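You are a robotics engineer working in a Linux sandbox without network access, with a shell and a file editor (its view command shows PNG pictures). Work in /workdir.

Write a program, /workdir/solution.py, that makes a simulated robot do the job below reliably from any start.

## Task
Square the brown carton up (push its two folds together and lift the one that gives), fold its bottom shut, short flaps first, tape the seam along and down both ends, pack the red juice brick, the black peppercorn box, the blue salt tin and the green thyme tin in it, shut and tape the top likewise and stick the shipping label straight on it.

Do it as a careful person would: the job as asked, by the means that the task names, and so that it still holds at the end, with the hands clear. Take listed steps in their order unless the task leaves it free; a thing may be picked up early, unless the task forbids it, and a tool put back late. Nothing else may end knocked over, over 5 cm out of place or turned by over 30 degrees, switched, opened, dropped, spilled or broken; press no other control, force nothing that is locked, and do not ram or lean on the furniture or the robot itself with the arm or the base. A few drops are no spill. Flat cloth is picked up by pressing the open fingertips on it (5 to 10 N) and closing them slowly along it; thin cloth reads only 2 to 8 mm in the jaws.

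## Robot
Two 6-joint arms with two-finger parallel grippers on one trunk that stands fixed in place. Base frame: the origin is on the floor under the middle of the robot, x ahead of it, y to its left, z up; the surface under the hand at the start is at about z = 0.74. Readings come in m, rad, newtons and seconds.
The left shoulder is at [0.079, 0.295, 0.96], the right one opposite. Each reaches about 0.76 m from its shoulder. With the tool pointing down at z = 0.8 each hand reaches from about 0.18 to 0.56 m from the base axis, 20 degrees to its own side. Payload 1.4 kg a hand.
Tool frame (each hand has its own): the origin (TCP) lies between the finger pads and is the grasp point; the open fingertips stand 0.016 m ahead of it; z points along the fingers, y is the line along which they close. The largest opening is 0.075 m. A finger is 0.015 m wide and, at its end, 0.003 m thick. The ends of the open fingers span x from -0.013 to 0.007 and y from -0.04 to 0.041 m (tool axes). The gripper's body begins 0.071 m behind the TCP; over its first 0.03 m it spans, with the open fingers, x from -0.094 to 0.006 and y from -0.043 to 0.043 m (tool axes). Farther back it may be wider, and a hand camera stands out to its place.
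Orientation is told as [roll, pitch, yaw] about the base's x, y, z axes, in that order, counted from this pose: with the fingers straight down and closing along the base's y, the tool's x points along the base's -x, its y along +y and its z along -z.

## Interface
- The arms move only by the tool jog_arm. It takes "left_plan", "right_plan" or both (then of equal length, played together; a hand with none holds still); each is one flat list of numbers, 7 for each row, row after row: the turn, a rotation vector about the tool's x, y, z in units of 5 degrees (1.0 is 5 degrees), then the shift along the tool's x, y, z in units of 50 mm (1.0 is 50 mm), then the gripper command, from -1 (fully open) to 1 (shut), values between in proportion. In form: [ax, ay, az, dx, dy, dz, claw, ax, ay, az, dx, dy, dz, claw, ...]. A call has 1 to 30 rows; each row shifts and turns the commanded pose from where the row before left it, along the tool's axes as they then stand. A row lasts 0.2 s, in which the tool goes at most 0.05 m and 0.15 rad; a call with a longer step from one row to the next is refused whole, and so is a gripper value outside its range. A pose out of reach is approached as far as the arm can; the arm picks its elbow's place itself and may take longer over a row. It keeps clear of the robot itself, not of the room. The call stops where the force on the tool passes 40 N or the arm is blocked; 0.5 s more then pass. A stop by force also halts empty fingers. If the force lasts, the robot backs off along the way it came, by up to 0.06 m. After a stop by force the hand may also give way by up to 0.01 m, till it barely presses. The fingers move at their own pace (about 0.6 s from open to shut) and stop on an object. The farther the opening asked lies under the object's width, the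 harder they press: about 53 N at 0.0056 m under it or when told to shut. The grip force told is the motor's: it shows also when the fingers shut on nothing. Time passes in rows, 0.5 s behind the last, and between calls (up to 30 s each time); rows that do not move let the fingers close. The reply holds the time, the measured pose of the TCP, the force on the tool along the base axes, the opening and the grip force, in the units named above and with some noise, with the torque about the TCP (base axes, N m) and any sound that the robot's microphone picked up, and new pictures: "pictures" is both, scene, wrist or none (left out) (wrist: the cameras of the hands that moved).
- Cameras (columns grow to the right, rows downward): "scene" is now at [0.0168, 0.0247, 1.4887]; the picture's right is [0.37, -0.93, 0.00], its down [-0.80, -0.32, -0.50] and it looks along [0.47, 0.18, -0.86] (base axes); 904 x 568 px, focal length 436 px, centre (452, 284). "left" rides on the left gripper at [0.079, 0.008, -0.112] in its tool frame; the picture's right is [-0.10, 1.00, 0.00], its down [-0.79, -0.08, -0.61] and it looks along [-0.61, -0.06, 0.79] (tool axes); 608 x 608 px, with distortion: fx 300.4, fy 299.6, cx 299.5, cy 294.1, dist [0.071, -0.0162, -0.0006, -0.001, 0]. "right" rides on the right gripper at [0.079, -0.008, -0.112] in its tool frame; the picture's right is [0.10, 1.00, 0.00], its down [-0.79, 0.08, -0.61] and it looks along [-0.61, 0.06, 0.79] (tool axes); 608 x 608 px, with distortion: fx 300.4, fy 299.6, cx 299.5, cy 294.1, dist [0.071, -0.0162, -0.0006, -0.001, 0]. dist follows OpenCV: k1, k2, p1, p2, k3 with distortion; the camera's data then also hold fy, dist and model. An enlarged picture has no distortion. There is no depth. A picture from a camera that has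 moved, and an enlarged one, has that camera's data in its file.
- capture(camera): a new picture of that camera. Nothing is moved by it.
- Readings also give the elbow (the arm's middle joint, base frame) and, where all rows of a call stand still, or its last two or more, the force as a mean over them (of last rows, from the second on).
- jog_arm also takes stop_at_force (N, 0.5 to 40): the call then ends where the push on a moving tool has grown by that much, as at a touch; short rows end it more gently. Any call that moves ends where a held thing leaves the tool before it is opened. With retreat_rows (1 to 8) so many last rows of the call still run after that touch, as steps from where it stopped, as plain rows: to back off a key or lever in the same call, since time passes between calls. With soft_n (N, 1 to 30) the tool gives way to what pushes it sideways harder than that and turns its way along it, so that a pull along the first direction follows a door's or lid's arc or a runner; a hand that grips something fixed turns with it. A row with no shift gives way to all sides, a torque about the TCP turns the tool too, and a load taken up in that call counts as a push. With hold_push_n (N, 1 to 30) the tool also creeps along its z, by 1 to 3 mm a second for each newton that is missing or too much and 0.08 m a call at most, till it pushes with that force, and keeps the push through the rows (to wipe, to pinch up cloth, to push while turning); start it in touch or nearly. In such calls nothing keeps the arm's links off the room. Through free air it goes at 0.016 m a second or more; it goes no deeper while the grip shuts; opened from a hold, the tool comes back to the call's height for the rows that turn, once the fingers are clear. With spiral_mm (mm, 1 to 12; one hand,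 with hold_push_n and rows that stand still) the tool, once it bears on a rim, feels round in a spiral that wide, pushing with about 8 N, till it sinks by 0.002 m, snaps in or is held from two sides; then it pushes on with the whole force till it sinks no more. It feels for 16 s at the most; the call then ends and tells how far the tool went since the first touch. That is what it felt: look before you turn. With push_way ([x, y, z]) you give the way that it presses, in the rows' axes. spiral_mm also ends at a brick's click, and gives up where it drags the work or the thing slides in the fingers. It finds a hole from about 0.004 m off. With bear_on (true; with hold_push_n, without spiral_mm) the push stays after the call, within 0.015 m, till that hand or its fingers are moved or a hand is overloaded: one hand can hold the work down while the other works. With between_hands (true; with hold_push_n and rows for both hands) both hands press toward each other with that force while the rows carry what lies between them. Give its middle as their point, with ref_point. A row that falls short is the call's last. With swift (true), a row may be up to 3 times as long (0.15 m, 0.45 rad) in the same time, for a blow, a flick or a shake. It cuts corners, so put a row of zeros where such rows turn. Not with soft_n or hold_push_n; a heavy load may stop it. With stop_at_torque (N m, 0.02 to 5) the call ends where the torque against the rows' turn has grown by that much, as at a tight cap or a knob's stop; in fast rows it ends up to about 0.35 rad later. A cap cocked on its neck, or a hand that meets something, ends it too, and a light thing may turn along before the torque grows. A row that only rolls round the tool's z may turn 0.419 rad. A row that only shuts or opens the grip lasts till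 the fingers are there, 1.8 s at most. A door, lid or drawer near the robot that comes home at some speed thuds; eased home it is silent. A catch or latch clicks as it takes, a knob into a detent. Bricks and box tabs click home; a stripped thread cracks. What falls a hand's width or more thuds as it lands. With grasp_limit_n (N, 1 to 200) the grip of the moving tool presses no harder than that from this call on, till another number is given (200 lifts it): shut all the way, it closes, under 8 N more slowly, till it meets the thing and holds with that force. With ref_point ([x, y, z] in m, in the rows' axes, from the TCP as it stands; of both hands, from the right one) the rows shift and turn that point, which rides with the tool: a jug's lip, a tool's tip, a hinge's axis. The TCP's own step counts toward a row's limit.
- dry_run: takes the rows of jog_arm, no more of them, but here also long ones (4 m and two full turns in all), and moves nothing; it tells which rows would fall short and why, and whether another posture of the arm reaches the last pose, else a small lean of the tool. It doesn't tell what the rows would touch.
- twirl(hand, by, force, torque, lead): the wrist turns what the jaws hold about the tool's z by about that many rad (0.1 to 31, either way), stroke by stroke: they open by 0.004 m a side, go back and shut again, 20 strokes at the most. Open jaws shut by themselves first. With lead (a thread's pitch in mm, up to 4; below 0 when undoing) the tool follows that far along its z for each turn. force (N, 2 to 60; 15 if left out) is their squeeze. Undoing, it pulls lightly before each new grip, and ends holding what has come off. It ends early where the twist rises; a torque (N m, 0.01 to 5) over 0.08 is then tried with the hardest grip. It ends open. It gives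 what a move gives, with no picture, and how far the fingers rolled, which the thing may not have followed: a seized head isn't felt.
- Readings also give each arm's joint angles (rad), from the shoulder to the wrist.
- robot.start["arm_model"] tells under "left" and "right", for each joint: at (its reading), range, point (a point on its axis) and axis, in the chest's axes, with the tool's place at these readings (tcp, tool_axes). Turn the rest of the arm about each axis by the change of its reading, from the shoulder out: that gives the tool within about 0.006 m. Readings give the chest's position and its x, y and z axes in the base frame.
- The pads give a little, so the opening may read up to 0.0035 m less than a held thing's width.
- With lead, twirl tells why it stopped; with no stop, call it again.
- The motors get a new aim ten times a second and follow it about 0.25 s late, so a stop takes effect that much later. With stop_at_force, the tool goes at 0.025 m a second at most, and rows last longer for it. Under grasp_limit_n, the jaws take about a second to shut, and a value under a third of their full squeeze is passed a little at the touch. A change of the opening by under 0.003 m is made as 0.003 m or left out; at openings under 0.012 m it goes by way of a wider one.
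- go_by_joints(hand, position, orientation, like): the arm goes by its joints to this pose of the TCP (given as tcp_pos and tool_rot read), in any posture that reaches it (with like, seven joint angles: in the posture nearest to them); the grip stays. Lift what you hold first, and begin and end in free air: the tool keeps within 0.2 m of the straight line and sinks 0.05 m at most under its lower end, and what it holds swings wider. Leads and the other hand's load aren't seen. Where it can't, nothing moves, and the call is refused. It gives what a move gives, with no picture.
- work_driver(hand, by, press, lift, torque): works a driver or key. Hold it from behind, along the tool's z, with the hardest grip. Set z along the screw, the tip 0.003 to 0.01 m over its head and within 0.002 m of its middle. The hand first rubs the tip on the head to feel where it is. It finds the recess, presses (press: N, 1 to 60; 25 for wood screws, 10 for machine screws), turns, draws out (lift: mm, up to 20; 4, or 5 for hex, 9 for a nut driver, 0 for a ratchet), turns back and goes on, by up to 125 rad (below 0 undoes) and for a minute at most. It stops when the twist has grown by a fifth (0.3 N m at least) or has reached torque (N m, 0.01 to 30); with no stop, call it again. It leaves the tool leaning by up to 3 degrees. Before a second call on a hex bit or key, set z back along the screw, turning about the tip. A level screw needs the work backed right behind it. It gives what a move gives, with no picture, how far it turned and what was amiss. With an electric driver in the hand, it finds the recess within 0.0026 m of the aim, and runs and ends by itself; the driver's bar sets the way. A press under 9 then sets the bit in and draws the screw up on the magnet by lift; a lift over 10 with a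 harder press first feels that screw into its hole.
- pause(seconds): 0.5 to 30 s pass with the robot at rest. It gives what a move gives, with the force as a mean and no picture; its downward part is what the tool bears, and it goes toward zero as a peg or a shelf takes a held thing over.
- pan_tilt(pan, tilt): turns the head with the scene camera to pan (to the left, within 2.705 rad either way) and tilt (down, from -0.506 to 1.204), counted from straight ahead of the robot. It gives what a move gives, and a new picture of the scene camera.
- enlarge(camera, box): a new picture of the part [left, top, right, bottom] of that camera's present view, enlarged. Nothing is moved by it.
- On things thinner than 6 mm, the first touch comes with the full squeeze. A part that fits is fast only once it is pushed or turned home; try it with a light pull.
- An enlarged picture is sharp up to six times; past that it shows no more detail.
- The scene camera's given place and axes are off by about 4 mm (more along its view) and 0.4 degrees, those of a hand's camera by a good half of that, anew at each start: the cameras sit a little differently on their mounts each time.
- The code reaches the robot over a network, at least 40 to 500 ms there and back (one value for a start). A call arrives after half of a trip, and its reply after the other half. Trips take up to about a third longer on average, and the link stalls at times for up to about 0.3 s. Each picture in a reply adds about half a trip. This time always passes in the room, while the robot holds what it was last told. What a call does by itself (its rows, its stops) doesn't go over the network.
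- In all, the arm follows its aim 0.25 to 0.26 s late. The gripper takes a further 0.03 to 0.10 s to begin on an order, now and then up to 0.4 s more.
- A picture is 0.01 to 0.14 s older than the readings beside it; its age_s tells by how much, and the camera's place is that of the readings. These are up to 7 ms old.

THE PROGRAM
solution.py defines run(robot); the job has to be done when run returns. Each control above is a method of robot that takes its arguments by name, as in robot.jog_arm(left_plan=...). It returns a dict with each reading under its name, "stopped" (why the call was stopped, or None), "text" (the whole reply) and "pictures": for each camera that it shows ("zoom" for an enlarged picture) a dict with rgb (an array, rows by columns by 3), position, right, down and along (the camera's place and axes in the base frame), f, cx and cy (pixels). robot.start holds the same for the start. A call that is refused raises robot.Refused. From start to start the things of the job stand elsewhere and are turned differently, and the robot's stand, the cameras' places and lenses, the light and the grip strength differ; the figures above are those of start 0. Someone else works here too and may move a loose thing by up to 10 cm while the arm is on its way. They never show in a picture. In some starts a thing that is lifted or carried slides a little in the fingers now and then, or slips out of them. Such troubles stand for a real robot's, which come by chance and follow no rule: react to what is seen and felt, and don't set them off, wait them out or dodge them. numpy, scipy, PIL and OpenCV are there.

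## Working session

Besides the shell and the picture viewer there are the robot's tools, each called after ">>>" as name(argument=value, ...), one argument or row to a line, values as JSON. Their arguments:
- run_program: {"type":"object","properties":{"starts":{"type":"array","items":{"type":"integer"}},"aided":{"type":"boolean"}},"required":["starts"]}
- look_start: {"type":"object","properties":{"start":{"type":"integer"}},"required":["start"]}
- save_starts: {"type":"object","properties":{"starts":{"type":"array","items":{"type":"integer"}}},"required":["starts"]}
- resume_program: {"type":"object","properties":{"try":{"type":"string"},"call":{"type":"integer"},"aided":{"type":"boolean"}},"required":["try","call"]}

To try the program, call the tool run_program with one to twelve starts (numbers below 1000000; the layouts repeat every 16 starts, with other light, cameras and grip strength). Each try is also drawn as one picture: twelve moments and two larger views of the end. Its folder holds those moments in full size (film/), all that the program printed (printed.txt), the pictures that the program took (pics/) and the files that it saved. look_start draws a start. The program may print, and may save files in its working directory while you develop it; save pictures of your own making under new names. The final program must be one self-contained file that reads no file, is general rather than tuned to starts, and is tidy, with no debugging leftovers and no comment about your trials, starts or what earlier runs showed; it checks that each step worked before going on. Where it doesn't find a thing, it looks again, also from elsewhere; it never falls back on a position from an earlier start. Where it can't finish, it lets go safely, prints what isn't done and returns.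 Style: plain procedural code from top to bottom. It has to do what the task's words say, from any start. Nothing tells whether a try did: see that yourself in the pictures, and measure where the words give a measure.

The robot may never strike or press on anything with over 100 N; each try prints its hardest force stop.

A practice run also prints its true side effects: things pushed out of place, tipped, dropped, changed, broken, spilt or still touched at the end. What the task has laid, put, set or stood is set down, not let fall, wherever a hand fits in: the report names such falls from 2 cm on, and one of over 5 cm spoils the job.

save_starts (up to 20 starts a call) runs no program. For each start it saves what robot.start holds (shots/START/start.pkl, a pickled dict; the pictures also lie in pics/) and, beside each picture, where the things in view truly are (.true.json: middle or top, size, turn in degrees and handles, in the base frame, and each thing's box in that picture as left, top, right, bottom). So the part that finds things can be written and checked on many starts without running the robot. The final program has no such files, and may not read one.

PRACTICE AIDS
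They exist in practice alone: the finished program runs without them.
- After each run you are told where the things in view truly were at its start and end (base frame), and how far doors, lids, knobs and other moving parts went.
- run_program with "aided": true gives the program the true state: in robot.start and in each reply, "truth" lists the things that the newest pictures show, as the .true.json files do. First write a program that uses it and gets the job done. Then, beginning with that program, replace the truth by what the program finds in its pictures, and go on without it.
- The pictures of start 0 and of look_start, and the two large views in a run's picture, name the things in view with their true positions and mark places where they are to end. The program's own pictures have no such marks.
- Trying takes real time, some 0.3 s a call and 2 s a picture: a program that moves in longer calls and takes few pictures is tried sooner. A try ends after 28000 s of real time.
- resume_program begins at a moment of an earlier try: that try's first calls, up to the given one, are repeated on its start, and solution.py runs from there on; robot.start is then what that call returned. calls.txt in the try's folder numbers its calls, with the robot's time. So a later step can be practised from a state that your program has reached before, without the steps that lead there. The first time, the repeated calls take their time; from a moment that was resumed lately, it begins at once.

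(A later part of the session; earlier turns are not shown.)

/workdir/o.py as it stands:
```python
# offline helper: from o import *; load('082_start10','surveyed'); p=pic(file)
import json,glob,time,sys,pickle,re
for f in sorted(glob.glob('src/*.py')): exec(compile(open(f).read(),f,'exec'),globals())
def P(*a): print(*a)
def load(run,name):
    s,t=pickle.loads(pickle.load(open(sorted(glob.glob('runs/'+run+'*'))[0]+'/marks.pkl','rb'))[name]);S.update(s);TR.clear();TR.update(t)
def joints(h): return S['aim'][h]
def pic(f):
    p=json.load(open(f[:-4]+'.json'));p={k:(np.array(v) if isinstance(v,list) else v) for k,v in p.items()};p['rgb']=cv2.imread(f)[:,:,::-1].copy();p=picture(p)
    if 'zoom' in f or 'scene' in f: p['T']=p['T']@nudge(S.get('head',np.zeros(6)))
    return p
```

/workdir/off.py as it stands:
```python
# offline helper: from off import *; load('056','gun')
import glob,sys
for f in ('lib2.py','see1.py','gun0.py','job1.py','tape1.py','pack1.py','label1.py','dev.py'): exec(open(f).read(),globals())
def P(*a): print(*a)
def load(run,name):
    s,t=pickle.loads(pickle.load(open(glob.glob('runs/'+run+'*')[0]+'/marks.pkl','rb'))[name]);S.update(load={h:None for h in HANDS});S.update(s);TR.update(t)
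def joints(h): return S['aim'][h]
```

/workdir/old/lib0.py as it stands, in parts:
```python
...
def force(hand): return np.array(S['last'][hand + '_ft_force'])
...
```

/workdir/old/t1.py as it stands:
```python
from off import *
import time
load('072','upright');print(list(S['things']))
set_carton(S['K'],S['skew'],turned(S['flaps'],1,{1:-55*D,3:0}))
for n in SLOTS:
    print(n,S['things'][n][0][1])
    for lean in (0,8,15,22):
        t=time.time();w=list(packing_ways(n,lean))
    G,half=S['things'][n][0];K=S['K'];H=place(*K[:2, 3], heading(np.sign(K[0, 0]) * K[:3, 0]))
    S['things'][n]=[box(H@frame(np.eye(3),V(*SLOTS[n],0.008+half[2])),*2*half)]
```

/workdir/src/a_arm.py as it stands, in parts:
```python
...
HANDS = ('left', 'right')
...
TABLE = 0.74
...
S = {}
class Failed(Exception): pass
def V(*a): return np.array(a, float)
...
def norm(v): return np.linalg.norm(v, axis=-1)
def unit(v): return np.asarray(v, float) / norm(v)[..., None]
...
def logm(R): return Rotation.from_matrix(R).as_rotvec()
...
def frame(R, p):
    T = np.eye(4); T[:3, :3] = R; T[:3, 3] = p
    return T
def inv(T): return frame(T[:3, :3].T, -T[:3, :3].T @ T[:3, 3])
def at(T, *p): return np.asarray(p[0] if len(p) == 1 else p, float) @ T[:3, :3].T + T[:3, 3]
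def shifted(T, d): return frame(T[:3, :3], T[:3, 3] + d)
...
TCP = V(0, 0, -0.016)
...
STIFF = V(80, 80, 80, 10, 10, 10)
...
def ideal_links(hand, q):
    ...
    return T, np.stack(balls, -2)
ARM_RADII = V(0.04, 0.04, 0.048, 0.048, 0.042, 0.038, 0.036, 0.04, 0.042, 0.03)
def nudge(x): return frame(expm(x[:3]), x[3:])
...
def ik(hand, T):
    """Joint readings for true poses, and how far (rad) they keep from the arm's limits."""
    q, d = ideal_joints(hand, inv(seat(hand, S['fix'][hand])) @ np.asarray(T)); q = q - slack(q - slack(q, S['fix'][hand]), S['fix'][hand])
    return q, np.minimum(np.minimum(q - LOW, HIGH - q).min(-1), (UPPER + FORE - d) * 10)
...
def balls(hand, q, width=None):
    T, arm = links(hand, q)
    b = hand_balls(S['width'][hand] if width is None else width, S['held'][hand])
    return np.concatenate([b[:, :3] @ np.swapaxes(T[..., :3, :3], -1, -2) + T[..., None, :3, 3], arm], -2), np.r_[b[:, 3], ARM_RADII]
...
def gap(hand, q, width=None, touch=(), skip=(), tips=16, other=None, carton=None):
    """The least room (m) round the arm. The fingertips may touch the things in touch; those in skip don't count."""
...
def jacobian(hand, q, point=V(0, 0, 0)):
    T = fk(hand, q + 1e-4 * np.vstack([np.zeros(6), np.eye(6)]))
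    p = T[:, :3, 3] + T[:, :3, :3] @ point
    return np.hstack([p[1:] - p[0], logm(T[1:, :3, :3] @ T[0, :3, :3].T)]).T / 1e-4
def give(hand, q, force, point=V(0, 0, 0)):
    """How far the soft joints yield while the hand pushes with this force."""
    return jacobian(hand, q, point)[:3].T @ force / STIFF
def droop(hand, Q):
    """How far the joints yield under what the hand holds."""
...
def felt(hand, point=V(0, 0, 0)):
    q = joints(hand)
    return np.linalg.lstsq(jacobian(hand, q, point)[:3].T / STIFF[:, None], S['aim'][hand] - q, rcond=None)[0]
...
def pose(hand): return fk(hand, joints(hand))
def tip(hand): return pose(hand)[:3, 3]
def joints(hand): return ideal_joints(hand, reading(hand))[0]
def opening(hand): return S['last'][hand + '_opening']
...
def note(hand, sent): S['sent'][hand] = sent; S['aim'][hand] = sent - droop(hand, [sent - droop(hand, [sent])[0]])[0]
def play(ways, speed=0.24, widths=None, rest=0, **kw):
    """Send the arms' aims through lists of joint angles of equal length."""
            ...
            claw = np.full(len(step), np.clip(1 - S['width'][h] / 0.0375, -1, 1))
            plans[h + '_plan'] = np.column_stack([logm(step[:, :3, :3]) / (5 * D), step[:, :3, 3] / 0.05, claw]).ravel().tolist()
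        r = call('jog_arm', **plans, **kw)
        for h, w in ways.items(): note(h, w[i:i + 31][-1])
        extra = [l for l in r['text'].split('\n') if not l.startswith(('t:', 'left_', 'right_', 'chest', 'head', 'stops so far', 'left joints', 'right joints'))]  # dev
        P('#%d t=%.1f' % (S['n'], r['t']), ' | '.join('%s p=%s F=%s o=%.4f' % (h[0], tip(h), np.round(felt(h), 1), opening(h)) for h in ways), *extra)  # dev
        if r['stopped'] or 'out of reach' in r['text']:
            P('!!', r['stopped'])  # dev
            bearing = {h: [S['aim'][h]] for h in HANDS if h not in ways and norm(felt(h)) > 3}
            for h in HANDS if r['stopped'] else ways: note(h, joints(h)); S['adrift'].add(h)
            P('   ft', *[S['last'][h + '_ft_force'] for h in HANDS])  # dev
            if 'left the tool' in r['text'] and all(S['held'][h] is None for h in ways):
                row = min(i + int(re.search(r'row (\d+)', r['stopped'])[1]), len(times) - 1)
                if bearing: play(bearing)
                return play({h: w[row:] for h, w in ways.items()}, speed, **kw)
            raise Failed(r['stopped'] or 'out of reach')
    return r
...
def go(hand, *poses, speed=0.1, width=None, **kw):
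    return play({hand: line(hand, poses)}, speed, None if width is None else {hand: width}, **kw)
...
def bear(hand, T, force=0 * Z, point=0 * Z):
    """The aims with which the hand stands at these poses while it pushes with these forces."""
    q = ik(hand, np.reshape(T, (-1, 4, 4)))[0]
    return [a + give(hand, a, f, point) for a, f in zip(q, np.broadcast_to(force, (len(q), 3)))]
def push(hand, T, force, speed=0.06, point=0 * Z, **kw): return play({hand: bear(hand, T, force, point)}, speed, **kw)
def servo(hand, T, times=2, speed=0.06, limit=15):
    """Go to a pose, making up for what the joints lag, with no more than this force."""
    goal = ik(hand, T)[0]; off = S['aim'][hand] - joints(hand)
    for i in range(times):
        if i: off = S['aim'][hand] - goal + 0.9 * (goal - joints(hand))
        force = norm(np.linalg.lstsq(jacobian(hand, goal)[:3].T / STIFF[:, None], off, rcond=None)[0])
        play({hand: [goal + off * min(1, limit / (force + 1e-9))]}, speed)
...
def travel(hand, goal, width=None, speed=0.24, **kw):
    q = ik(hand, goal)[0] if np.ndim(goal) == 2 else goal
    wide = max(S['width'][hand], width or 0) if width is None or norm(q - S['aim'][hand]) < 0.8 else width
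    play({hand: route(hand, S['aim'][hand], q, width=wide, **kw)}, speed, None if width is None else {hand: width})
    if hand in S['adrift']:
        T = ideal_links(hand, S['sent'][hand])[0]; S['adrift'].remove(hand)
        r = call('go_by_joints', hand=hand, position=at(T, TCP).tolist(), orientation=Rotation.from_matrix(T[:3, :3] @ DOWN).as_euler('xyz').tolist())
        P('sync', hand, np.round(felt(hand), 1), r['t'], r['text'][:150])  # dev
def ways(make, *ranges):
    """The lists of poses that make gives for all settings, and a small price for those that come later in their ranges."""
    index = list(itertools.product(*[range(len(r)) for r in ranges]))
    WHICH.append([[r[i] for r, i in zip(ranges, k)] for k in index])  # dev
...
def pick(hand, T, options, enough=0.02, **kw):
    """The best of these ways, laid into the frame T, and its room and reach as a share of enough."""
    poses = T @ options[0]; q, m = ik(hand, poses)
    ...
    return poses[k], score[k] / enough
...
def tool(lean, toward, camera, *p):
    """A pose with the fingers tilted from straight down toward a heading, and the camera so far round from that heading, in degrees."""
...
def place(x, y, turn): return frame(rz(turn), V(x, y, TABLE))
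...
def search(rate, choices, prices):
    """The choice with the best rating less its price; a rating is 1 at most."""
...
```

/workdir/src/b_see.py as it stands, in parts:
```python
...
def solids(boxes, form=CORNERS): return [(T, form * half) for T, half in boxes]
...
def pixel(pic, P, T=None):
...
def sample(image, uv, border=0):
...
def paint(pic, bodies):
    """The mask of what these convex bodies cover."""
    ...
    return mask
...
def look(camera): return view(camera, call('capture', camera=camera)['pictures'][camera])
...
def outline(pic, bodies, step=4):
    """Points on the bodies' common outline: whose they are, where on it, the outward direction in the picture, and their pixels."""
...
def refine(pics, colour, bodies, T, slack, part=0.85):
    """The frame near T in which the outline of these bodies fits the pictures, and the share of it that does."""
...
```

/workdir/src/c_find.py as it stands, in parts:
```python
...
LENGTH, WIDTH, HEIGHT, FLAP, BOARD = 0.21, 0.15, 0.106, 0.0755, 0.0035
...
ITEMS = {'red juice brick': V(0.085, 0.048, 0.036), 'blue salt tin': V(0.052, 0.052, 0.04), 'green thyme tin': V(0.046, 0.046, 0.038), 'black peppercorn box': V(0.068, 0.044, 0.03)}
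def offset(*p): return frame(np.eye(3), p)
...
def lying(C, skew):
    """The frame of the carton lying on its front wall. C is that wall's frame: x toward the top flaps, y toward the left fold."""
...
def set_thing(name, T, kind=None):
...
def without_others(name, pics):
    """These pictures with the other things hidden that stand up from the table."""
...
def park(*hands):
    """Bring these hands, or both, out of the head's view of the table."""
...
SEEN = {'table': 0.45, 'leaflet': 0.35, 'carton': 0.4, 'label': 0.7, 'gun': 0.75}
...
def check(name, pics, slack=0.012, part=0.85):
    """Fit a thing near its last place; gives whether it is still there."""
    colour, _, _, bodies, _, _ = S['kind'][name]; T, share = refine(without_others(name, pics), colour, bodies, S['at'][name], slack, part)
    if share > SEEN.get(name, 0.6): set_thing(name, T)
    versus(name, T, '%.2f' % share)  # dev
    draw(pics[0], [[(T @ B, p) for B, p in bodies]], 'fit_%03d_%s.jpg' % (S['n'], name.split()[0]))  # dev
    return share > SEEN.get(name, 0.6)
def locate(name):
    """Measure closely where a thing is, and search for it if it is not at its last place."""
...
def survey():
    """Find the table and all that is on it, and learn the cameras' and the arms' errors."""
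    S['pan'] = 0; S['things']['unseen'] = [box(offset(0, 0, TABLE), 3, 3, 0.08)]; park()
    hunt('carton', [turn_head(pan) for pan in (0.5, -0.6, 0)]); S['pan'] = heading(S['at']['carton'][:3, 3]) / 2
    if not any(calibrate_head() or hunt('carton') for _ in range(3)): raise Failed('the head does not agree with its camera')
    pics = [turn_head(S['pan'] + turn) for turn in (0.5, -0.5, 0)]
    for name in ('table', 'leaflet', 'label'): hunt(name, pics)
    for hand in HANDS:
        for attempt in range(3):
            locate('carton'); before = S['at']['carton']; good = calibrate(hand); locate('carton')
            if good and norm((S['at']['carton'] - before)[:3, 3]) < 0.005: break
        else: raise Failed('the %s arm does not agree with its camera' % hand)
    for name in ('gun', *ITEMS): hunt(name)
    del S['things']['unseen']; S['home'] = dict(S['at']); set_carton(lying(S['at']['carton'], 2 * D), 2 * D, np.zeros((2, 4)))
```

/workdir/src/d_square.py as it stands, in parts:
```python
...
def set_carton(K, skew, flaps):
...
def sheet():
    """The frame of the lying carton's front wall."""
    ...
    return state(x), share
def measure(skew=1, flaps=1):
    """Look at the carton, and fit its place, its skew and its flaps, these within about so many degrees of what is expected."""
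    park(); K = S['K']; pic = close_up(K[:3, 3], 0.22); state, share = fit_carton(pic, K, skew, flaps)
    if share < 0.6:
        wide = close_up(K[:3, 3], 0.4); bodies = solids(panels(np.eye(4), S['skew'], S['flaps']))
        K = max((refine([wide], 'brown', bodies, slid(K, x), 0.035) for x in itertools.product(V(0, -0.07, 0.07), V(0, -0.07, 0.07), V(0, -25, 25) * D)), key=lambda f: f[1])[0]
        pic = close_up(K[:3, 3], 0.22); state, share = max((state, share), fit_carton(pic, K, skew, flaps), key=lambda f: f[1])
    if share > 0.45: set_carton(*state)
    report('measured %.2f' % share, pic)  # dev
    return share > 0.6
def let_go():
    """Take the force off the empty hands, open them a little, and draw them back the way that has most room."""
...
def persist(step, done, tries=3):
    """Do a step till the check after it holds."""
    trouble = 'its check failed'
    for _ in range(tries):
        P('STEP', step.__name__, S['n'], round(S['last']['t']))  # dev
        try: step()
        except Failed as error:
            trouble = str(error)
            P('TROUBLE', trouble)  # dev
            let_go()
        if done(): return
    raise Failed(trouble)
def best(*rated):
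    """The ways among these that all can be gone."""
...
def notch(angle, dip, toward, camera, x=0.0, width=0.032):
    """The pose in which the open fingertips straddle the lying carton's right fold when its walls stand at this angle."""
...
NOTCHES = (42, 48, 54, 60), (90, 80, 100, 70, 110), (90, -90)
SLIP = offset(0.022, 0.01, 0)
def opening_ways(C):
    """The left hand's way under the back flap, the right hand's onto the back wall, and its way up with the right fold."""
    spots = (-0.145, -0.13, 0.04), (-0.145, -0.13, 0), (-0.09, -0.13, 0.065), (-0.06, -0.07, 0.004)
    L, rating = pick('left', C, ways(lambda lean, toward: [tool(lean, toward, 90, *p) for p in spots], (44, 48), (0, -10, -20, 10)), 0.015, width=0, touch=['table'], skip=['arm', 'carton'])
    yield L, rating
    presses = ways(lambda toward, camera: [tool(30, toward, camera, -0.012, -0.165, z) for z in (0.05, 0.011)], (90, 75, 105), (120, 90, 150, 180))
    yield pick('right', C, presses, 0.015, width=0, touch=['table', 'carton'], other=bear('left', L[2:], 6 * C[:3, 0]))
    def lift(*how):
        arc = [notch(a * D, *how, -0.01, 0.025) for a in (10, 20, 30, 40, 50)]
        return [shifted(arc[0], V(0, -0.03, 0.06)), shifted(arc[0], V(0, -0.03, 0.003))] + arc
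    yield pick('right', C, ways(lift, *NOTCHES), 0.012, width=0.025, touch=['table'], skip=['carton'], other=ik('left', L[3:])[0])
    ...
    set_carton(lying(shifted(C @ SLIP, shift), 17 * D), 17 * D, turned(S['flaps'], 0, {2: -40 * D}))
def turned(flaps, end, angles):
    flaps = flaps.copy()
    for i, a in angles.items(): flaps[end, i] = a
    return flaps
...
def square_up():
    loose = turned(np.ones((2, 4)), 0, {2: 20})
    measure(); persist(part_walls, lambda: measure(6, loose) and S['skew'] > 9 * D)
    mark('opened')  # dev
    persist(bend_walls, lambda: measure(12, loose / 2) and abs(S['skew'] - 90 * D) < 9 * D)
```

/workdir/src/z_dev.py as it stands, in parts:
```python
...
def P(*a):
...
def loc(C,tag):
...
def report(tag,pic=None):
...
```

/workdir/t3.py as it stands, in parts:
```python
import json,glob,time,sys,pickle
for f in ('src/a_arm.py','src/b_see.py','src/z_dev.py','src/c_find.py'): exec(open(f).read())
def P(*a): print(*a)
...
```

View /workdir/runs/085_start19/film.png

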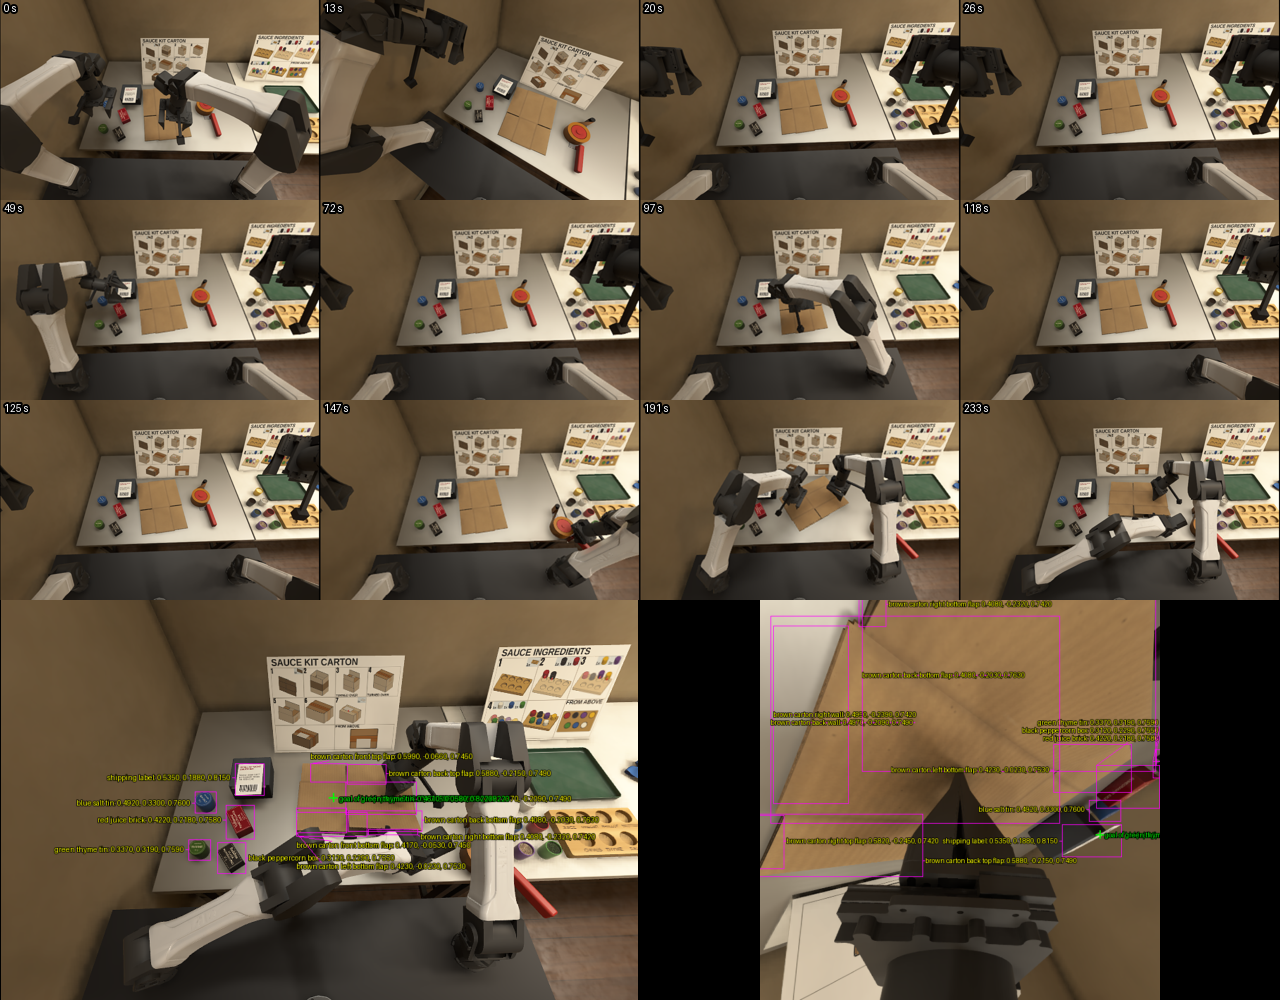

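```bash
cd /workdir && grep -A14 'bbf:-56' runs/085_start31/log.txt | head -16 | sed 's/  */ /g' | cut -c1-150; grep -B9 -m1 'T pinned' runs/085_start20/log.txt | sed 's/  */ /g' | cut -c1-120; grep -A5 -m1 'T pinned' runs/085_start20/log.txt | sed 's/  */ /g' | cut -c1-120
cat > t2.py <<'E'
from o import *
load('085_start16','cleared');S['quiet']=True
C=place(0.464,-0.026,12*D);set_carton(lying(C,2*D),2*D,np.zeros((2,4)))
(L,_),((up,down),_),_=opening_ways(C);A=C[:3,:3]
qr=bear('right',down,-14*Z-3*A[:,0])[0]
for f in (0,5.7,7.9):
    ql=bear('left',frame(L[0][:3,:3],V(0.3731,-0.171,0.7664)),V(1,1.8,f))[0]
    (p,r),(o,s)=balls('left',ql,0),balls('right',qr,0);d=norm(p[:,None]-o)-r[:,None]-s;i,j=np.unravel_index(d.argmin(),d.shape);print(f,d.min(),i,j,p[i],o[j],len(r))
E
python t2.py; grep -h 'would meet' runs/085_start16/log.txt | head -1 | cut -c60-400
```

```text
 T flap ([0.528, 0.042, 0.745], -95.0, 2) bbf:-56
 l [-0.093 -0.126 0.069] [2.1 0.3 4.1] r [-0.017 -0.167 0.009] [ -2.9 0.4 -13.7]
#135 t=209.7 l p=[ 0.4241 -0.069 0.7973] F=[2.9 0.9 1.4] o=0.0000
#136 t=211.2 l p=[ 0.4207 -0.0532 0.7849] F=[1.6 1.6 0.8] o=0.0000
#137 t=212.8 l p=[ 0.4376 -0.0166 0.7657] F=[ 6.4 -0.5 -3.4] o=0.0000
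#138 t=213.8 l p=[ 0.4372 -0.0159 0.7566] F=[ 5.4 -1.1 -3.2] o=0.0000
#139 t=215.0 l p=[ 0.4471 -0.0134 0.7461] F=[ 9.5 -2.7 -7.7] o=0.0000
#140 t=216.0 l p=[ 0.4505 -0.0164 0.746 ] F=[ 7.7 -3. -6.9] o=0.0000
#141 t=218.1 l p=[ 0.4486 -0.0164 0.7435] F=[ 0.3 -0.7 -8.5] o=0.0000
#142 t=220.6 l p=[ 0.4517 -0.0165 0.7485] F=[ 0.1 -0.9 -17.9] o=0.0000 stopped in row 6 (left hand): the arm was blocked; the commanded pose is now th
!! stopped in row 6 (left hand): the arm was blocked; the commanded pose is now the measured one
 ft [1.3, -0.3, 0.6] [1.0, -0.3, 0.1]
TROUBLE stopped in row 6 (left hand): the arm was blocked; the commanded pose is now the measured one
#143 t=221.8 l p=[ 0.4533 -0.0186 0.7506] F=[-0.7 0.4 0.1] o=0.0115
 chose left [0, 0.3] 0.02 {}
#147 t=217.5 l p=[ 0.3978 -0.1056 0.7944] F=[2.1 1.1 1.5] o=0.0000
#148 t=218.5 l p=[ 0.394 -0.0951 0.7852] F=[2.1 1.2 0.5] o=0.0000
#149 t=220.0 l p=[ 0.4113 -0.0581 0.7639] F=[ 4.3 0.3 -2.1] o=0.0000
#150 t=220.8 l p=[ 0.4112 -0.0573 0.7602] F=[ 5.2 -0.5 -3.3] o=0.0000
#151 t=221.8 l p=[ 0.4231 -0.0565 0.7448] F=[ 7.2 -1.7 -5.7] o=0.0000
#152 t=222.6 l p=[ 0.4246 -0.0578 0.7445] F=[ 6.7 -2.2 -5.8] o=0.0000
#153 t=224.4 l p=[ 0.4213 -0.0597 0.7419] F=[ 0.3 -0. -8.4] o=0.0000
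#154 t=225.9 l p=[ 0.4187 -0.0595 0.7386] F=[ 0. 0.4 -15.9] o=0.0000
#155 t=227.7 r p=[ 0.4615 -0.1663 0.7934] F=[ 0.5 -0.6 2.2] o=0.0000
 T pinned ([0.514, -0.002, 0.742], -100.0, 0) bbf:-45
 T pinned ([0.514, -0.002, 0.742], -100.0, 0) bbf:-45
 l [-0.073 -0.065 -0.002] [ -0.2 0.5 -15.4] r [-0.021 -0.169 0.053] [ 0.5 -0.6 2.2]
#156 t=229.0 l p=[ 0.4257 -0.0611 0.7448] F=[ -0.6 0.9 -15.1] o=0.0184
#157 t=230.3 l p=[ 0.4279 -0.0609 0.7513] F=[ 1.7 0.6 -16.2] o=0.0376
#158 t=231.5 l p=[ 0.4324 -0.0642 0.7584] F=[ 3.7 0.1 -16.6] o=0.0576
 T wedged ([0.532, -0.016, 0.742], -104.0, 1) bbf:-63 lw:12 rw:12
0 0.043700390700538 47 39 [ 0.2683 -0.2447  0.9182] [ 0.2085 -0.2853  1.0211] 49
5.7 0.019035049694902065 47 39 [ 0.2701 -0.2493  0.9495] [ 0.2085 -0.2853  1.0211] 49
7.9 0.010626081045848265 47 39 [ 0.2705 -0.2506  0.9617] [ 0.2085 -0.2853  1.0211] 49
o=0.0000 left hand out of reach, approached as far as the arm can: row 1 (row 1: the arm would meet the other arm; short by 0.004 m and 0.0 rad)
```

```bash
cd /workdir && cat > t2.py <<'E'
from o import *
def off(h,T,F):
    q=ik(h,T)[0];a=bear(h,T,F)[0];A,B=ideal_links(h,q)[0]@offset(*TCP),ideal_links(h,a)[0]@offset(*TCP);return np.round(norm((A-B)[:3,3]),3),np.round(norm(logm(A[:3,:3].T@B[:3,:3])),2),np.round(a-q,2)
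load('085_start31','cleared');print(off('left',tool(44,-23,90,0.4517,-0.0165,0.7485),-17.9*Z),off('left',tool(44,-23,90,0.4517,-0.0165,0.7485),-16*Z))
load('085_start20','cleared');print(off('left',tool(44,-15,90,0.4324,-0.0642,0.7584),V(3.7,0,-16.6)))
E
python t2.py; grep -h 'blocked' runs/*/log.txt | grep '^#' | sed 's/  */ /g' | cut -c1-170 | tail -12
```

```text
(np.float64(0.138), np.float64(0.43), array([ 0.  ,  0.11,  0.06,  0.25, -0.13, -0.05])) (np.float64(0.124), np.float64(0.38), array([ 0.  ,  0.09,  0.06,  0.22, -0.12, -0.05]))
(np.float64(0.1), np.float64(0.29), array([ 0.02,  0.1 ,  0.05,  0.13, -0.13, -0.04]))
#23 t=43.3 l p=[0.4503 0.2652 0.7593] e=[23. 92.1 14.5] er=[18.9 -4.2 -0.7] F=[-0.7 1. 0.3] o=0.0000 | r p=[ 0.3788 -0.1002 0.7621] e=[ -46.1 -125.6 -18.4] er=[-26.3 11.9
#24 t=49.0 l p=[0.4453 0.2661 0.7605] e=[ 26.1 121.6 12.8] er=[26. -5.1 -1.4] F=[0.4 1.2 0.4] o=0.0000 | r p=[ 0.3733 -0.101 0.7663] e=[ -61.2 -164.5 -32.6] er=[-35.6 15.
#25 t=55.1 l p=[0.4413 0.2645 0.7622] e=[ 31.4 147.9 9.5] er=[32.7 -6.6 -1.9] F=[-1.6 1.3 1.8] o=0.0000 | r p=[ 0.3697 -0.1037 0.7825] e=[ -70.1 -203. -45.7] er=[-44.4 17
#87 t=141.7 r p=[0.515 0.0341 0.9267] F=[-3.7 -3.6 -9.3] o=0.0218 stopped in row 9 (right hand): the arm was blocked; the commanded pose is now the measured one
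#279 t=421.6 r p=[ 0.5494 -0.0308 0.9401] F=[-13.8 -0.8 -4.6] o=0.0218 | l p=[0.3486 0.0087 0.9291] F=[ 6.1 -3.9 -17.8] o=0.0440 stopped in row 1 (right hand): the arm wa
#142 t=220.6 l p=[ 0.4517 -0.0165 0.7485] F=[ 0.1 -0.9 -17.9] o=0.0000 stopped in row 6 (left hand): the arm was blocked; the commanded pose is now the measured one
```

```bash
cd /workdir && cat > ed.py <<'E'
def sub(f,*pairs):
    s=open('src/'+f).read()
    for a,b in zip(pairs[::2],pairs[1::2]):
        assert s.count(a)==1,(f,s.count(a),a[:60]);s=s.replace(a,b)
    open('src/'+f,'w').write(s)
E
python - <<'E'
from ed import sub
sub('a_arm.py',"ARM_RADII = V(0.04, 0.04, 0.048,","ARM_RADII = V(0.05, 0.05, 0.05,",
"""    return jacobian(hand, q, point)[:3].T @ force / STIFF
""","""    J = jacobian(hand, q, point)[:3]; yielded = J.T @ force / STIFF
    return yielded * min(1, 0.1 / (norm(J @ yielded) + 1e-9))
""",
"\"\"\"How far the soft joints yield while the hand pushes with this force.\"\"\"","\"\"\"How far the soft joints yield while the hand pushes with this force, short of where the robot deems the arm blocked.\"\"\"",
"""            bearing = {h: [S['aim'][h]] for h in HANDS if h not in ways and norm(felt(h)) > 3}
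            for h in HANDS if r['stopped'] else ways: note(h, joints(h)); S['adrift'].add(h)
""","""            bearing = {h: [S['aim'][h]] for h in HANDS if h not in ways and norm(felt(h)) > 3}
            row = min(i + int(re.search(r'row (\\d+)', r['stopped'] or r['text'])[1]), len(times) - 1)
            for h in HANDS if r['stopped'] else ways: note(h, joints(h) if r['stopped'] else ways[h][row]); S['adrift'].add(h)
""",
"""                row = min(i + int(re.search(r'row (\\d+)', r['stopped'])[1]), len(times) - 1)
""","")
sub('c_find.py',"""    if share > SEEN.get(name, 0.6): set_thing(name, T)
""","""    there = share > min(SEEN.get(name, 1), 0.6)
    if there: set_thing(name, T)
""","""    return share > SEEN.get(name, 0.6)
def locate""","""    return there
def watch():
    \"\"\"Look whether the loose things in view are still in their places, and find those that are not.\"\"\"
    pic = look('scene'); pic['hidden'] |= paint(pic, solids(S['things']['carton']))
    for name in [name for name in S['at'] if name in (*ITEMS, 'gun')]:
        seen = without_others(name, [pic]); colour, _, _, bodies, _, _ = S['kind'][name]; T = S['at'][name]
        if sample(seen[0]['hidden'], outline(pic, [(T @ B, points) for B, points in bodies], 2)[3], 1).mean() > 0.25: continue
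        G, share = refine(seen, colour, bodies, T, 0.01, 0.5)
        if share < 0.5 or norm((G - T)[:3, 3]) > 0.008:
            P('  watch', name, round(share, 2), np.round((G - T)[:3, 3], 3))  # dev
            locate(name)
def locate""")
sub('d_square.py',"def measure(skew=1, flaps=1):","def measure(skew=1, flaps=1, hands=HANDS):","    park(); K = S['K']; pic","    park(*hands); K = S['K']; pic",
"""    report('measured %.2f' % share, pic)  # dev
""","""    report('measured %.2f' % share, pic)  # dev
    if hands == HANDS: watch()
""",
"""    for hand in HANDS:
        if S['held'][hand] is not None or norm(tip(hand) - S['K'][:3, 3]) > 0.3 and tip(hand)[2] > TABLE + 0.15: continue
        play({hand: [joints(hand)]}, widths={hand: max(S['width'][hand], min(opening(hand) + 0.012, 0.075))}); T = pose(hand)
        options = ways(lambda back, up: [shifted(T, d * unit(up * Z - back * T[:3, 2] + 1e-6)) for d in (0.03, 0.06)], (1, 0), (0.3, 1, 0))
        go(hand, *pick(hand, np.eye(4), options)[0], speed=0.06)
""","""    hands = [hand for hand in HANDS if S['held'][hand] is None]
    for hand in hands: attempt(play, {hand: [joints(hand)]}, 0.1, {hand: max(S['width'][hand], min(opening(hand) + 0.012, 0.075))})
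    for hand in hands:
        T = pose(hand)
        if gap(hand, joints(hand), skip=['arm']) > 0.04: continue
        options = ways(lambda back, up: [shifted(T, d * unit(up * Z - back * T[:3, 2])) for d in (0.03, 0.06)], (1, 0.3), (0, 0.5, 1))
        attempt(go, hand, *pick(hand, np.eye(4), options, 0.005)[0])
def attempt(step, *arguments):
    \"\"\"Do a step; gives what kept it from its end, if anything did.\"\"\"
    try: step(*arguments)
    except Failed as error:
        P('TROUBLE', error)  # dev
        return str(error)
""",
"""    trouble = 'its check failed'
    for _ in range(tries):
        P('STEP', step.__name__, S['n'], round(S['last']['t']))  # dev
        try: step()
        except Failed as error:
            trouble = str(error)
            P('TROUBLE', trouble)  # dev
            let_go()
        if done(): return
    raise Failed(trouble)
""","""    for _ in range(tries):
        P('STEP', step.__name__, S['n'], round(S['last']['t']))  # dev
        trouble = attempt(step)
        if trouble: let_go()
        if done(): return
    raise Failed(trouble or 'the check after it failed')
""")
s=open('src/d_square.py').read()
a=s.index('def opening_ways');b=s.index('def turned')
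s=s[:a]+'''def flap_tip(angle): return V(-HEIGHT / 2 + 0.003 - FLAP * np.cos(angle), -0.126, 0.006 + FLAP * np.sin(angle))
def opening_ways(C):
    """The left hand's way under the back flap, the right hand's onto the back wall, and its way up with the right fold."""
    spots = (-0.145, -0.126, 0.04), (-0.145, -0.126, 0), flap_tip(35 * D), flap_tip(72 * D), (-0.064, -0.07, 0.004)
    L, rating = pick('left', C, ways(lambda lean, toward: [tool(lean, toward, 90, p) for p in spots], (46, 50), (0, -10, -20, 10)), 0.015, width=0, touch=['table'], skip=['arm', 'carton'])
    yield L, rating
    presses = ways(lambda toward, camera, lean: [tool(lean, toward, camera, 0, -0.175, z) for z in (0.05, 0.011)], (90, 70, 110), (180, 0, 150, 120), (17, 25))
    pushes = bear('left', L[2:], np.array([(3, 0, 7), (5, 0, 3), (6, 0, -4)]) @ C[:3, :3].T)
    (up, down), rating = pick('right', C, presses, 0.015, width=0.04, touch=['table', 'carton'], other=pushes)
    yield (up, down), min(rating, gap('right', bear('right', down, -14 * Z)[0], 0.04, skip=S['things'], other=pushes) / 0.01)
    yield lifting_way(C, L[-1], 10 * D)
def lifting_way(C, pin, skew):
    def lift(*how):
        arc = [notch(a, *how, -0.01, 0.03) for a in np.linspace(skew, 52 * D, 5)]
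        return [shifted(arc[0], V(0, -0.04, 0.06)), shifted(arc[0], V(0, -0.03, 0.003))] + arc
    return pick('right', C, ways(lift, *NOTCHES), 0.012, width=0.03, touch=['table'], skip=['carton'], other=ik('left', pin)[0])
def open_carton():
    """Raise the back flap, pin the front flap under it, and lift the right fold, so that the walls part."""
    C = sheet(); A = C[:3, :3]; (L, _), ((up, down), _), _ = best(*opening_ways(C)); R = L[0][:3, :3]; y = flap_tip(0)[1]
    spot = lambda *p: frame(R, at(C, *p)); raised = max(0, -S['flaps'][0, 2] - 15 * D)
    travel('right', up, 0.04); servo('right', shifted(down, 0.012 * Z)); push('right', down, -14 * Z); anchor = tip('right'); edge = flap_tip(0)
    moved = lambda: (tip('right') - anchor) * V(1, 1, 0)
    travel('left', L[0], 0); servo('left', spot(-0.145, y, 0.015))
    if not raised:
        go('left', spot(-0.145, y, -0.004), speed=0.05); go('left', spot(-0.135, y, -0.001), spot(-0.118, y, -0.001), speed=0.025)
        push('left', frame(R, tip('left')), 4 * A[:, 0]); edge = at(inv(C), tip('left') - moved()) + V(0.003, 0, 0.003)
        loc(C, 'edge')  # dev
    for a in V(10, 20, 30, 44, 58, 72) * D:
        if a > raised: servo('left', shifted(spot(flap_tip(a) + (edge - flap_tip(0)) * V(1, 0, 1)), moved()), limit=9)
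        loc(C, 'flap')  # dev
        if a > 25 * D: set_carton(S['K'], S['skew'], turned(S['flaps'], 0, {2: min(S['flaps'][0, 2], -a / 2)}))
    for p in ((-0.098, -0.1, 0.036), (-0.08, -0.07, 0.016), (-0.064, -0.07, 0.003)):
        servo('left', shifted(spot(*p), moved()), limit=7)
        loc(C, 'in')  # dev
    pin = frame(R, tip('left')); C = shifted(C, moved()); push('left', pin, -8 * Z); push('left', pin, -16 * Z); go('right', shifted(pose('right'), 0.05 * Z))
    loc(C, 'pinned')  # dev
    low = -np.sign(R[2, 1]) * Y; rest = turned(S['flaps'], 0, {2: -40 * D})
    def wedge(width): push('left', shifted(pin, -R @ low * width / 2), -16 * Z, point=low * width / 2, widths={'left': width})
    for width in (0.02, 0.04, 0.06): wedge(width)
    loc(C, 'wedged')  # dev
    set_carton(lying(C @ SLIP, 13 * D), 13 * D, turned(rest, 0, {2: -65 * D})); seen = measure(5, 1, ['right']); C = sheet(); A = C[:3, :3]; skew = S['skew']
    set_carton(lying(C, 4 * D), 4 * D, rest)
    if not seen: raise Failed('the carton is not seen to open')
    (above, beside, *arc), _ = best(lifting_way(C, pin, skew))[0]
    travel('right', above, 0.03); servo('right', beside); go('right', arc[0], speed=0.05)
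    for T in arc[1:]:
        push('right', T, A @ V(0, 5, 4))
        loc(C, 'lift')  # dev
    wedge(0); go('right', arc[-2], arc[-3], shifted(arc[-3], A @ V(0, -0.045, 0)), shifted(arc[-3], A @ V(0, -0.06, 0.05)))
    push('left', pin, 0 * Z); go('left', shifted(pin, 0.015 * Z - 0.09 * R[:, 2] * V(1, 1, 0.6)))
    set_carton(lying(C, 17 * D), 17 * D, rest)
'''+s[b:]
s=s.replace("""    loose = turned(np.ones((2, 4)), 0, {2: 20})
    measure(); persist(part_walls, lambda: measure(6, loose) and S['skew'] > 9 * D)""","""    measure(); persist(part_walls, lambda: measure(6) and S['skew'] > 9 * D)""").replace("measure(12, loose / 2)","measure(12, turned(np.ones((2, 4)), 0, {2: 10}))")
open('src/d_square.py','w').write(s)
E
cat t1.py
```

```text
from o import *
import o
for r in sys.argv[1:]:
    load(r,'surveyed');S['things'].pop('unseen',0);C=S['at']['carton'];set_carton(lying(C,2*D),2*D,np.zeros((2,4)));t=time.time()
    S['quiet']=True;print(r,end=' ')
    G=gun_spot();set_thing('gun',G);goal,rating=opening_spot();path,rp=sheet_path(C,goal);t1=time.time()
    count, rd = search(lambda n: (r for _, r in dragging_ways(path[:n])), range(len(path), 1, -1), np.linspace(0, 1, len(path) - 1))
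    print('    ',np.round(goal[:2, 3], 3), round(heading(goal[:3, 0]) / D),'%.2f path %.2f, %d/%d %.2f  %.0fs'%(rating,rp,count,len(path),rd,time.time()-t),flush=True)
```

```bash
cd /workdir && python - <<'E'
from ed import sub
sub('c_find.py',"outline(pic, [(T @ B, points) for B, points in bodies], 2)[3], 1)","pixel(pic, np.vstack([at(T @ B, points) for B, points in bodies])), 1)")
E
(python t1.py 083_start0 083_start1 083_start3 083_start4 082_start10 082_start11 > /tmp/a.txt 2>&1 &) ; python t1.py 083_start6 083_start7 083_start12 083_start13 083_start14 082_start15 2>&1 | tr -s ' \n' ' ' | sed 's/08[23]_/\n/g'; sleep 20; cat /tmp/a.txt | tr -s ' \n' ' ' | sed 's/08[23]_/\n/g'
```

```text
start6 gun spot [ 0.374 -0.254] -75 0.59 opening [0.505 0.099] 0 [0.505 0.099] 0 0.59 path 1.00, 2/2 1.00 8s 
start7 gun spot [ 0.204 -0.452] 23 1 opening [ 0.48 -0.08] 3 [ 0.48 -0.08] 3 0.61 path 1.00, 7/7 1.00 12s 
start12 gun spot [ 0.281 -0.305] -71 0.91 opening [0.48 0.045] 3 [0.48 0.045] 3 0.92 path 1.00, 5/5 1.00 8s 
start13 gun spot [ 0.262 -0.455] 31 1 opening [ 0.5 -0.055] 3 [ 0.5 -0.055] 3 0.95 path 1.00, 6/6 1.00 15s 
start14 gun spot [ 0.364 -0.461] 40 0.71 opening [ 0.5 -0.03] 3 [ 0.5 -0.03] 3 0.92 path 1.00, 3/3 1.00 10s 
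start15 gun spot [ 0.335 -0.304] -85 1 opening [0.519 0.041] -3 [0.519 0.041] -3 1.00 path 1.00, 2/2 1.00 3s 
start0 gun spot [ 0.262 -0.454] 31 1 opening [ 0.48 -0.03] 3 [ 0.48 -0.03] 3 0.86 path 1.00, 13/13 1.00 14s 
start1 gun spot [ 0.265 -0.408] 41 0.45 opening [ 0.46 -0.005] 11 [ 0.46 -0.005] 11 0.96 path 1.00, 6/6 1.00 13s 
start3 gun spot [ 0.26 -0.454] 31 0.45 opening [ 0.5 -0.055] 3 [ 0.46 -0.03] 11 0.74 path 1.00, 15/22 1.00 16s 
start4 gun spot [ 0.356 -0.303] -70 0.34 opening [0.48 0.02] 3 [0.48 0.02] 3 0.34 path 1.00, 11/11 1.00 22s 
```

```bash
cd /workdir && grep -E 'label|chose' runs/078*/log.txt | sed 's/  */ /g; s/array//g; s/\[ /[/g' | cut -c1-140 | tail -22; cat old/x12.py | tail -12 | cut -c1-330; grep -h -B2 'T pinched' runs/072*/log.txt runs/053*/log.txt | grep '^#' | cut -c1-100; cat /tmp/a.txt | tail -4
```

```text
 chose left [70] 0.01 {}
 chose left [62] 0.006 {}
 chose left [70] 0.01 {}
 chose left [62] 0.006 {}
 label shut (([0.115, 0.321, -0.03 ]), 21, 1, [0.815, 0.828]) tip [0.078 0.308 -0.032] [3.7 0.5 -2. ] 0.0004
 label lifted (([0.079, 0.31 , 0.028]), 21, 34, [0.851, 0.909]) tip [0.049 0.298 0.049] [-6.4 -1.1 2. ] 0.0004
 label above (([0. , 0.001, 0.045]), 0, 41, [0.862, 0.933]) tip [-0.03 0.001 0.072] [-4.5 1.3 2. ] 0.0004
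 label lay (([0.006, -0.001, 0.03 ]), 0, 37, [0.849, 0.914]) tip [-0.026 0.001 0.054] [1. -0.5 -0.4] 0.0004
 label lay (([0.005, 0.002, 0.022]), 0, 26, [0.849, 0.898]) tip [-0.032 0.001 0.038] [-1.7 0.3 1.1] 0.0004
 label lay (([0.003, -0. , 0.014]), 0, 17, [0.849, 0.883]) tip [-0.037 -0. 0.023] [-0.6 0.3 0.7] 0.0004
 label lay (([0.002, 0. , 0.007]), 0, 1, [0.849, 0.869]) tip [-0.039 0. 0.009] [-0.8 0.4 0.7] 0.0004
 label laid (([0.002, 0. , 0.007]), 0, 2, [0.849, 0.868]) tip [-0.04 0. 0.008] [-2.9 1.3 1.1] 0.0004
 chose right [15, 0, 150] 0.015 {}
 label held (([0.001, 0. , 0.007]), 0, 0, [0.849, 0.868]) tip [-0.041 0. 0.007] [-2.3 1.1 0.8] 0.0004
 label open (([-0.001, 0. , 0.002]), 0, 0, [0.849, 0.859]) tip [-0.041 0.002 0.005] [-2.8 0.3 1.3] 0.0141
 label off (([-0.001, 0. , -0.002]), 0, 0, [0.849, 0.851]) tip [-0.078 -0.001 0.015] [-4.9 1.5 2.5] 0.0141
 label free (([-0.001, 0. , -0.002]), 0, 0, [0.85, 0.851]) tip [-0.228 0.282 0.299] [-0.6 -0.5 0.6] 0.0141
def run(robot):
    st=prepare(robot)
    if st=='taped':
        tip_over();park('left');park('right');measure(1*D,8*D);mark('tipped');st='tipped'
    if st=='tipped':
        c=list(itertools.product((0.43,0.46),(0,0.02,-0.02),(163,155,-17,-25)))
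        park(move_carton([standing(x,y,t*D,1) for x,y,t in c],[abs(x-0.43)+abs(y)+0.003*((163-t)%180) for x,y,t in c],1));measure(1*D,8*D);mark('upright')
#330 t=529.1 r p=[0.3302 0.0678 0.9578] F=[ 0.7  0.6 -0.1] o=0.0400
#331 t=530.2 r p=[0.3302 0.0677 0.9577] F=[ 0.7  0.6 -0. ] o=0.0026
#139 t=217.4 l p=[0.4144 0.1221 0.9277] F=[ 2.5 -2.1 -1.6] o=0.0400
#140 t=218.5 l p=[0.4147 0.1217 0.9277] F=[ 2.  -1.7 -1.2] o=0.0026
082_start10   gun spot [ 0.202 -0.453] 22 1 opening [ 0.48 -0.03] 3
     [ 0.48 -0.03] 3 0.70 path 1.00, 8/8 1.00  18s
082_start11   gun spot [ 0.263 -0.407] 41 0.43 opening [ 0.48  -0.005] 3
     [ 0.48  -0.005] 11 1.00 path 1.00, 7/7 1.00  21s
```

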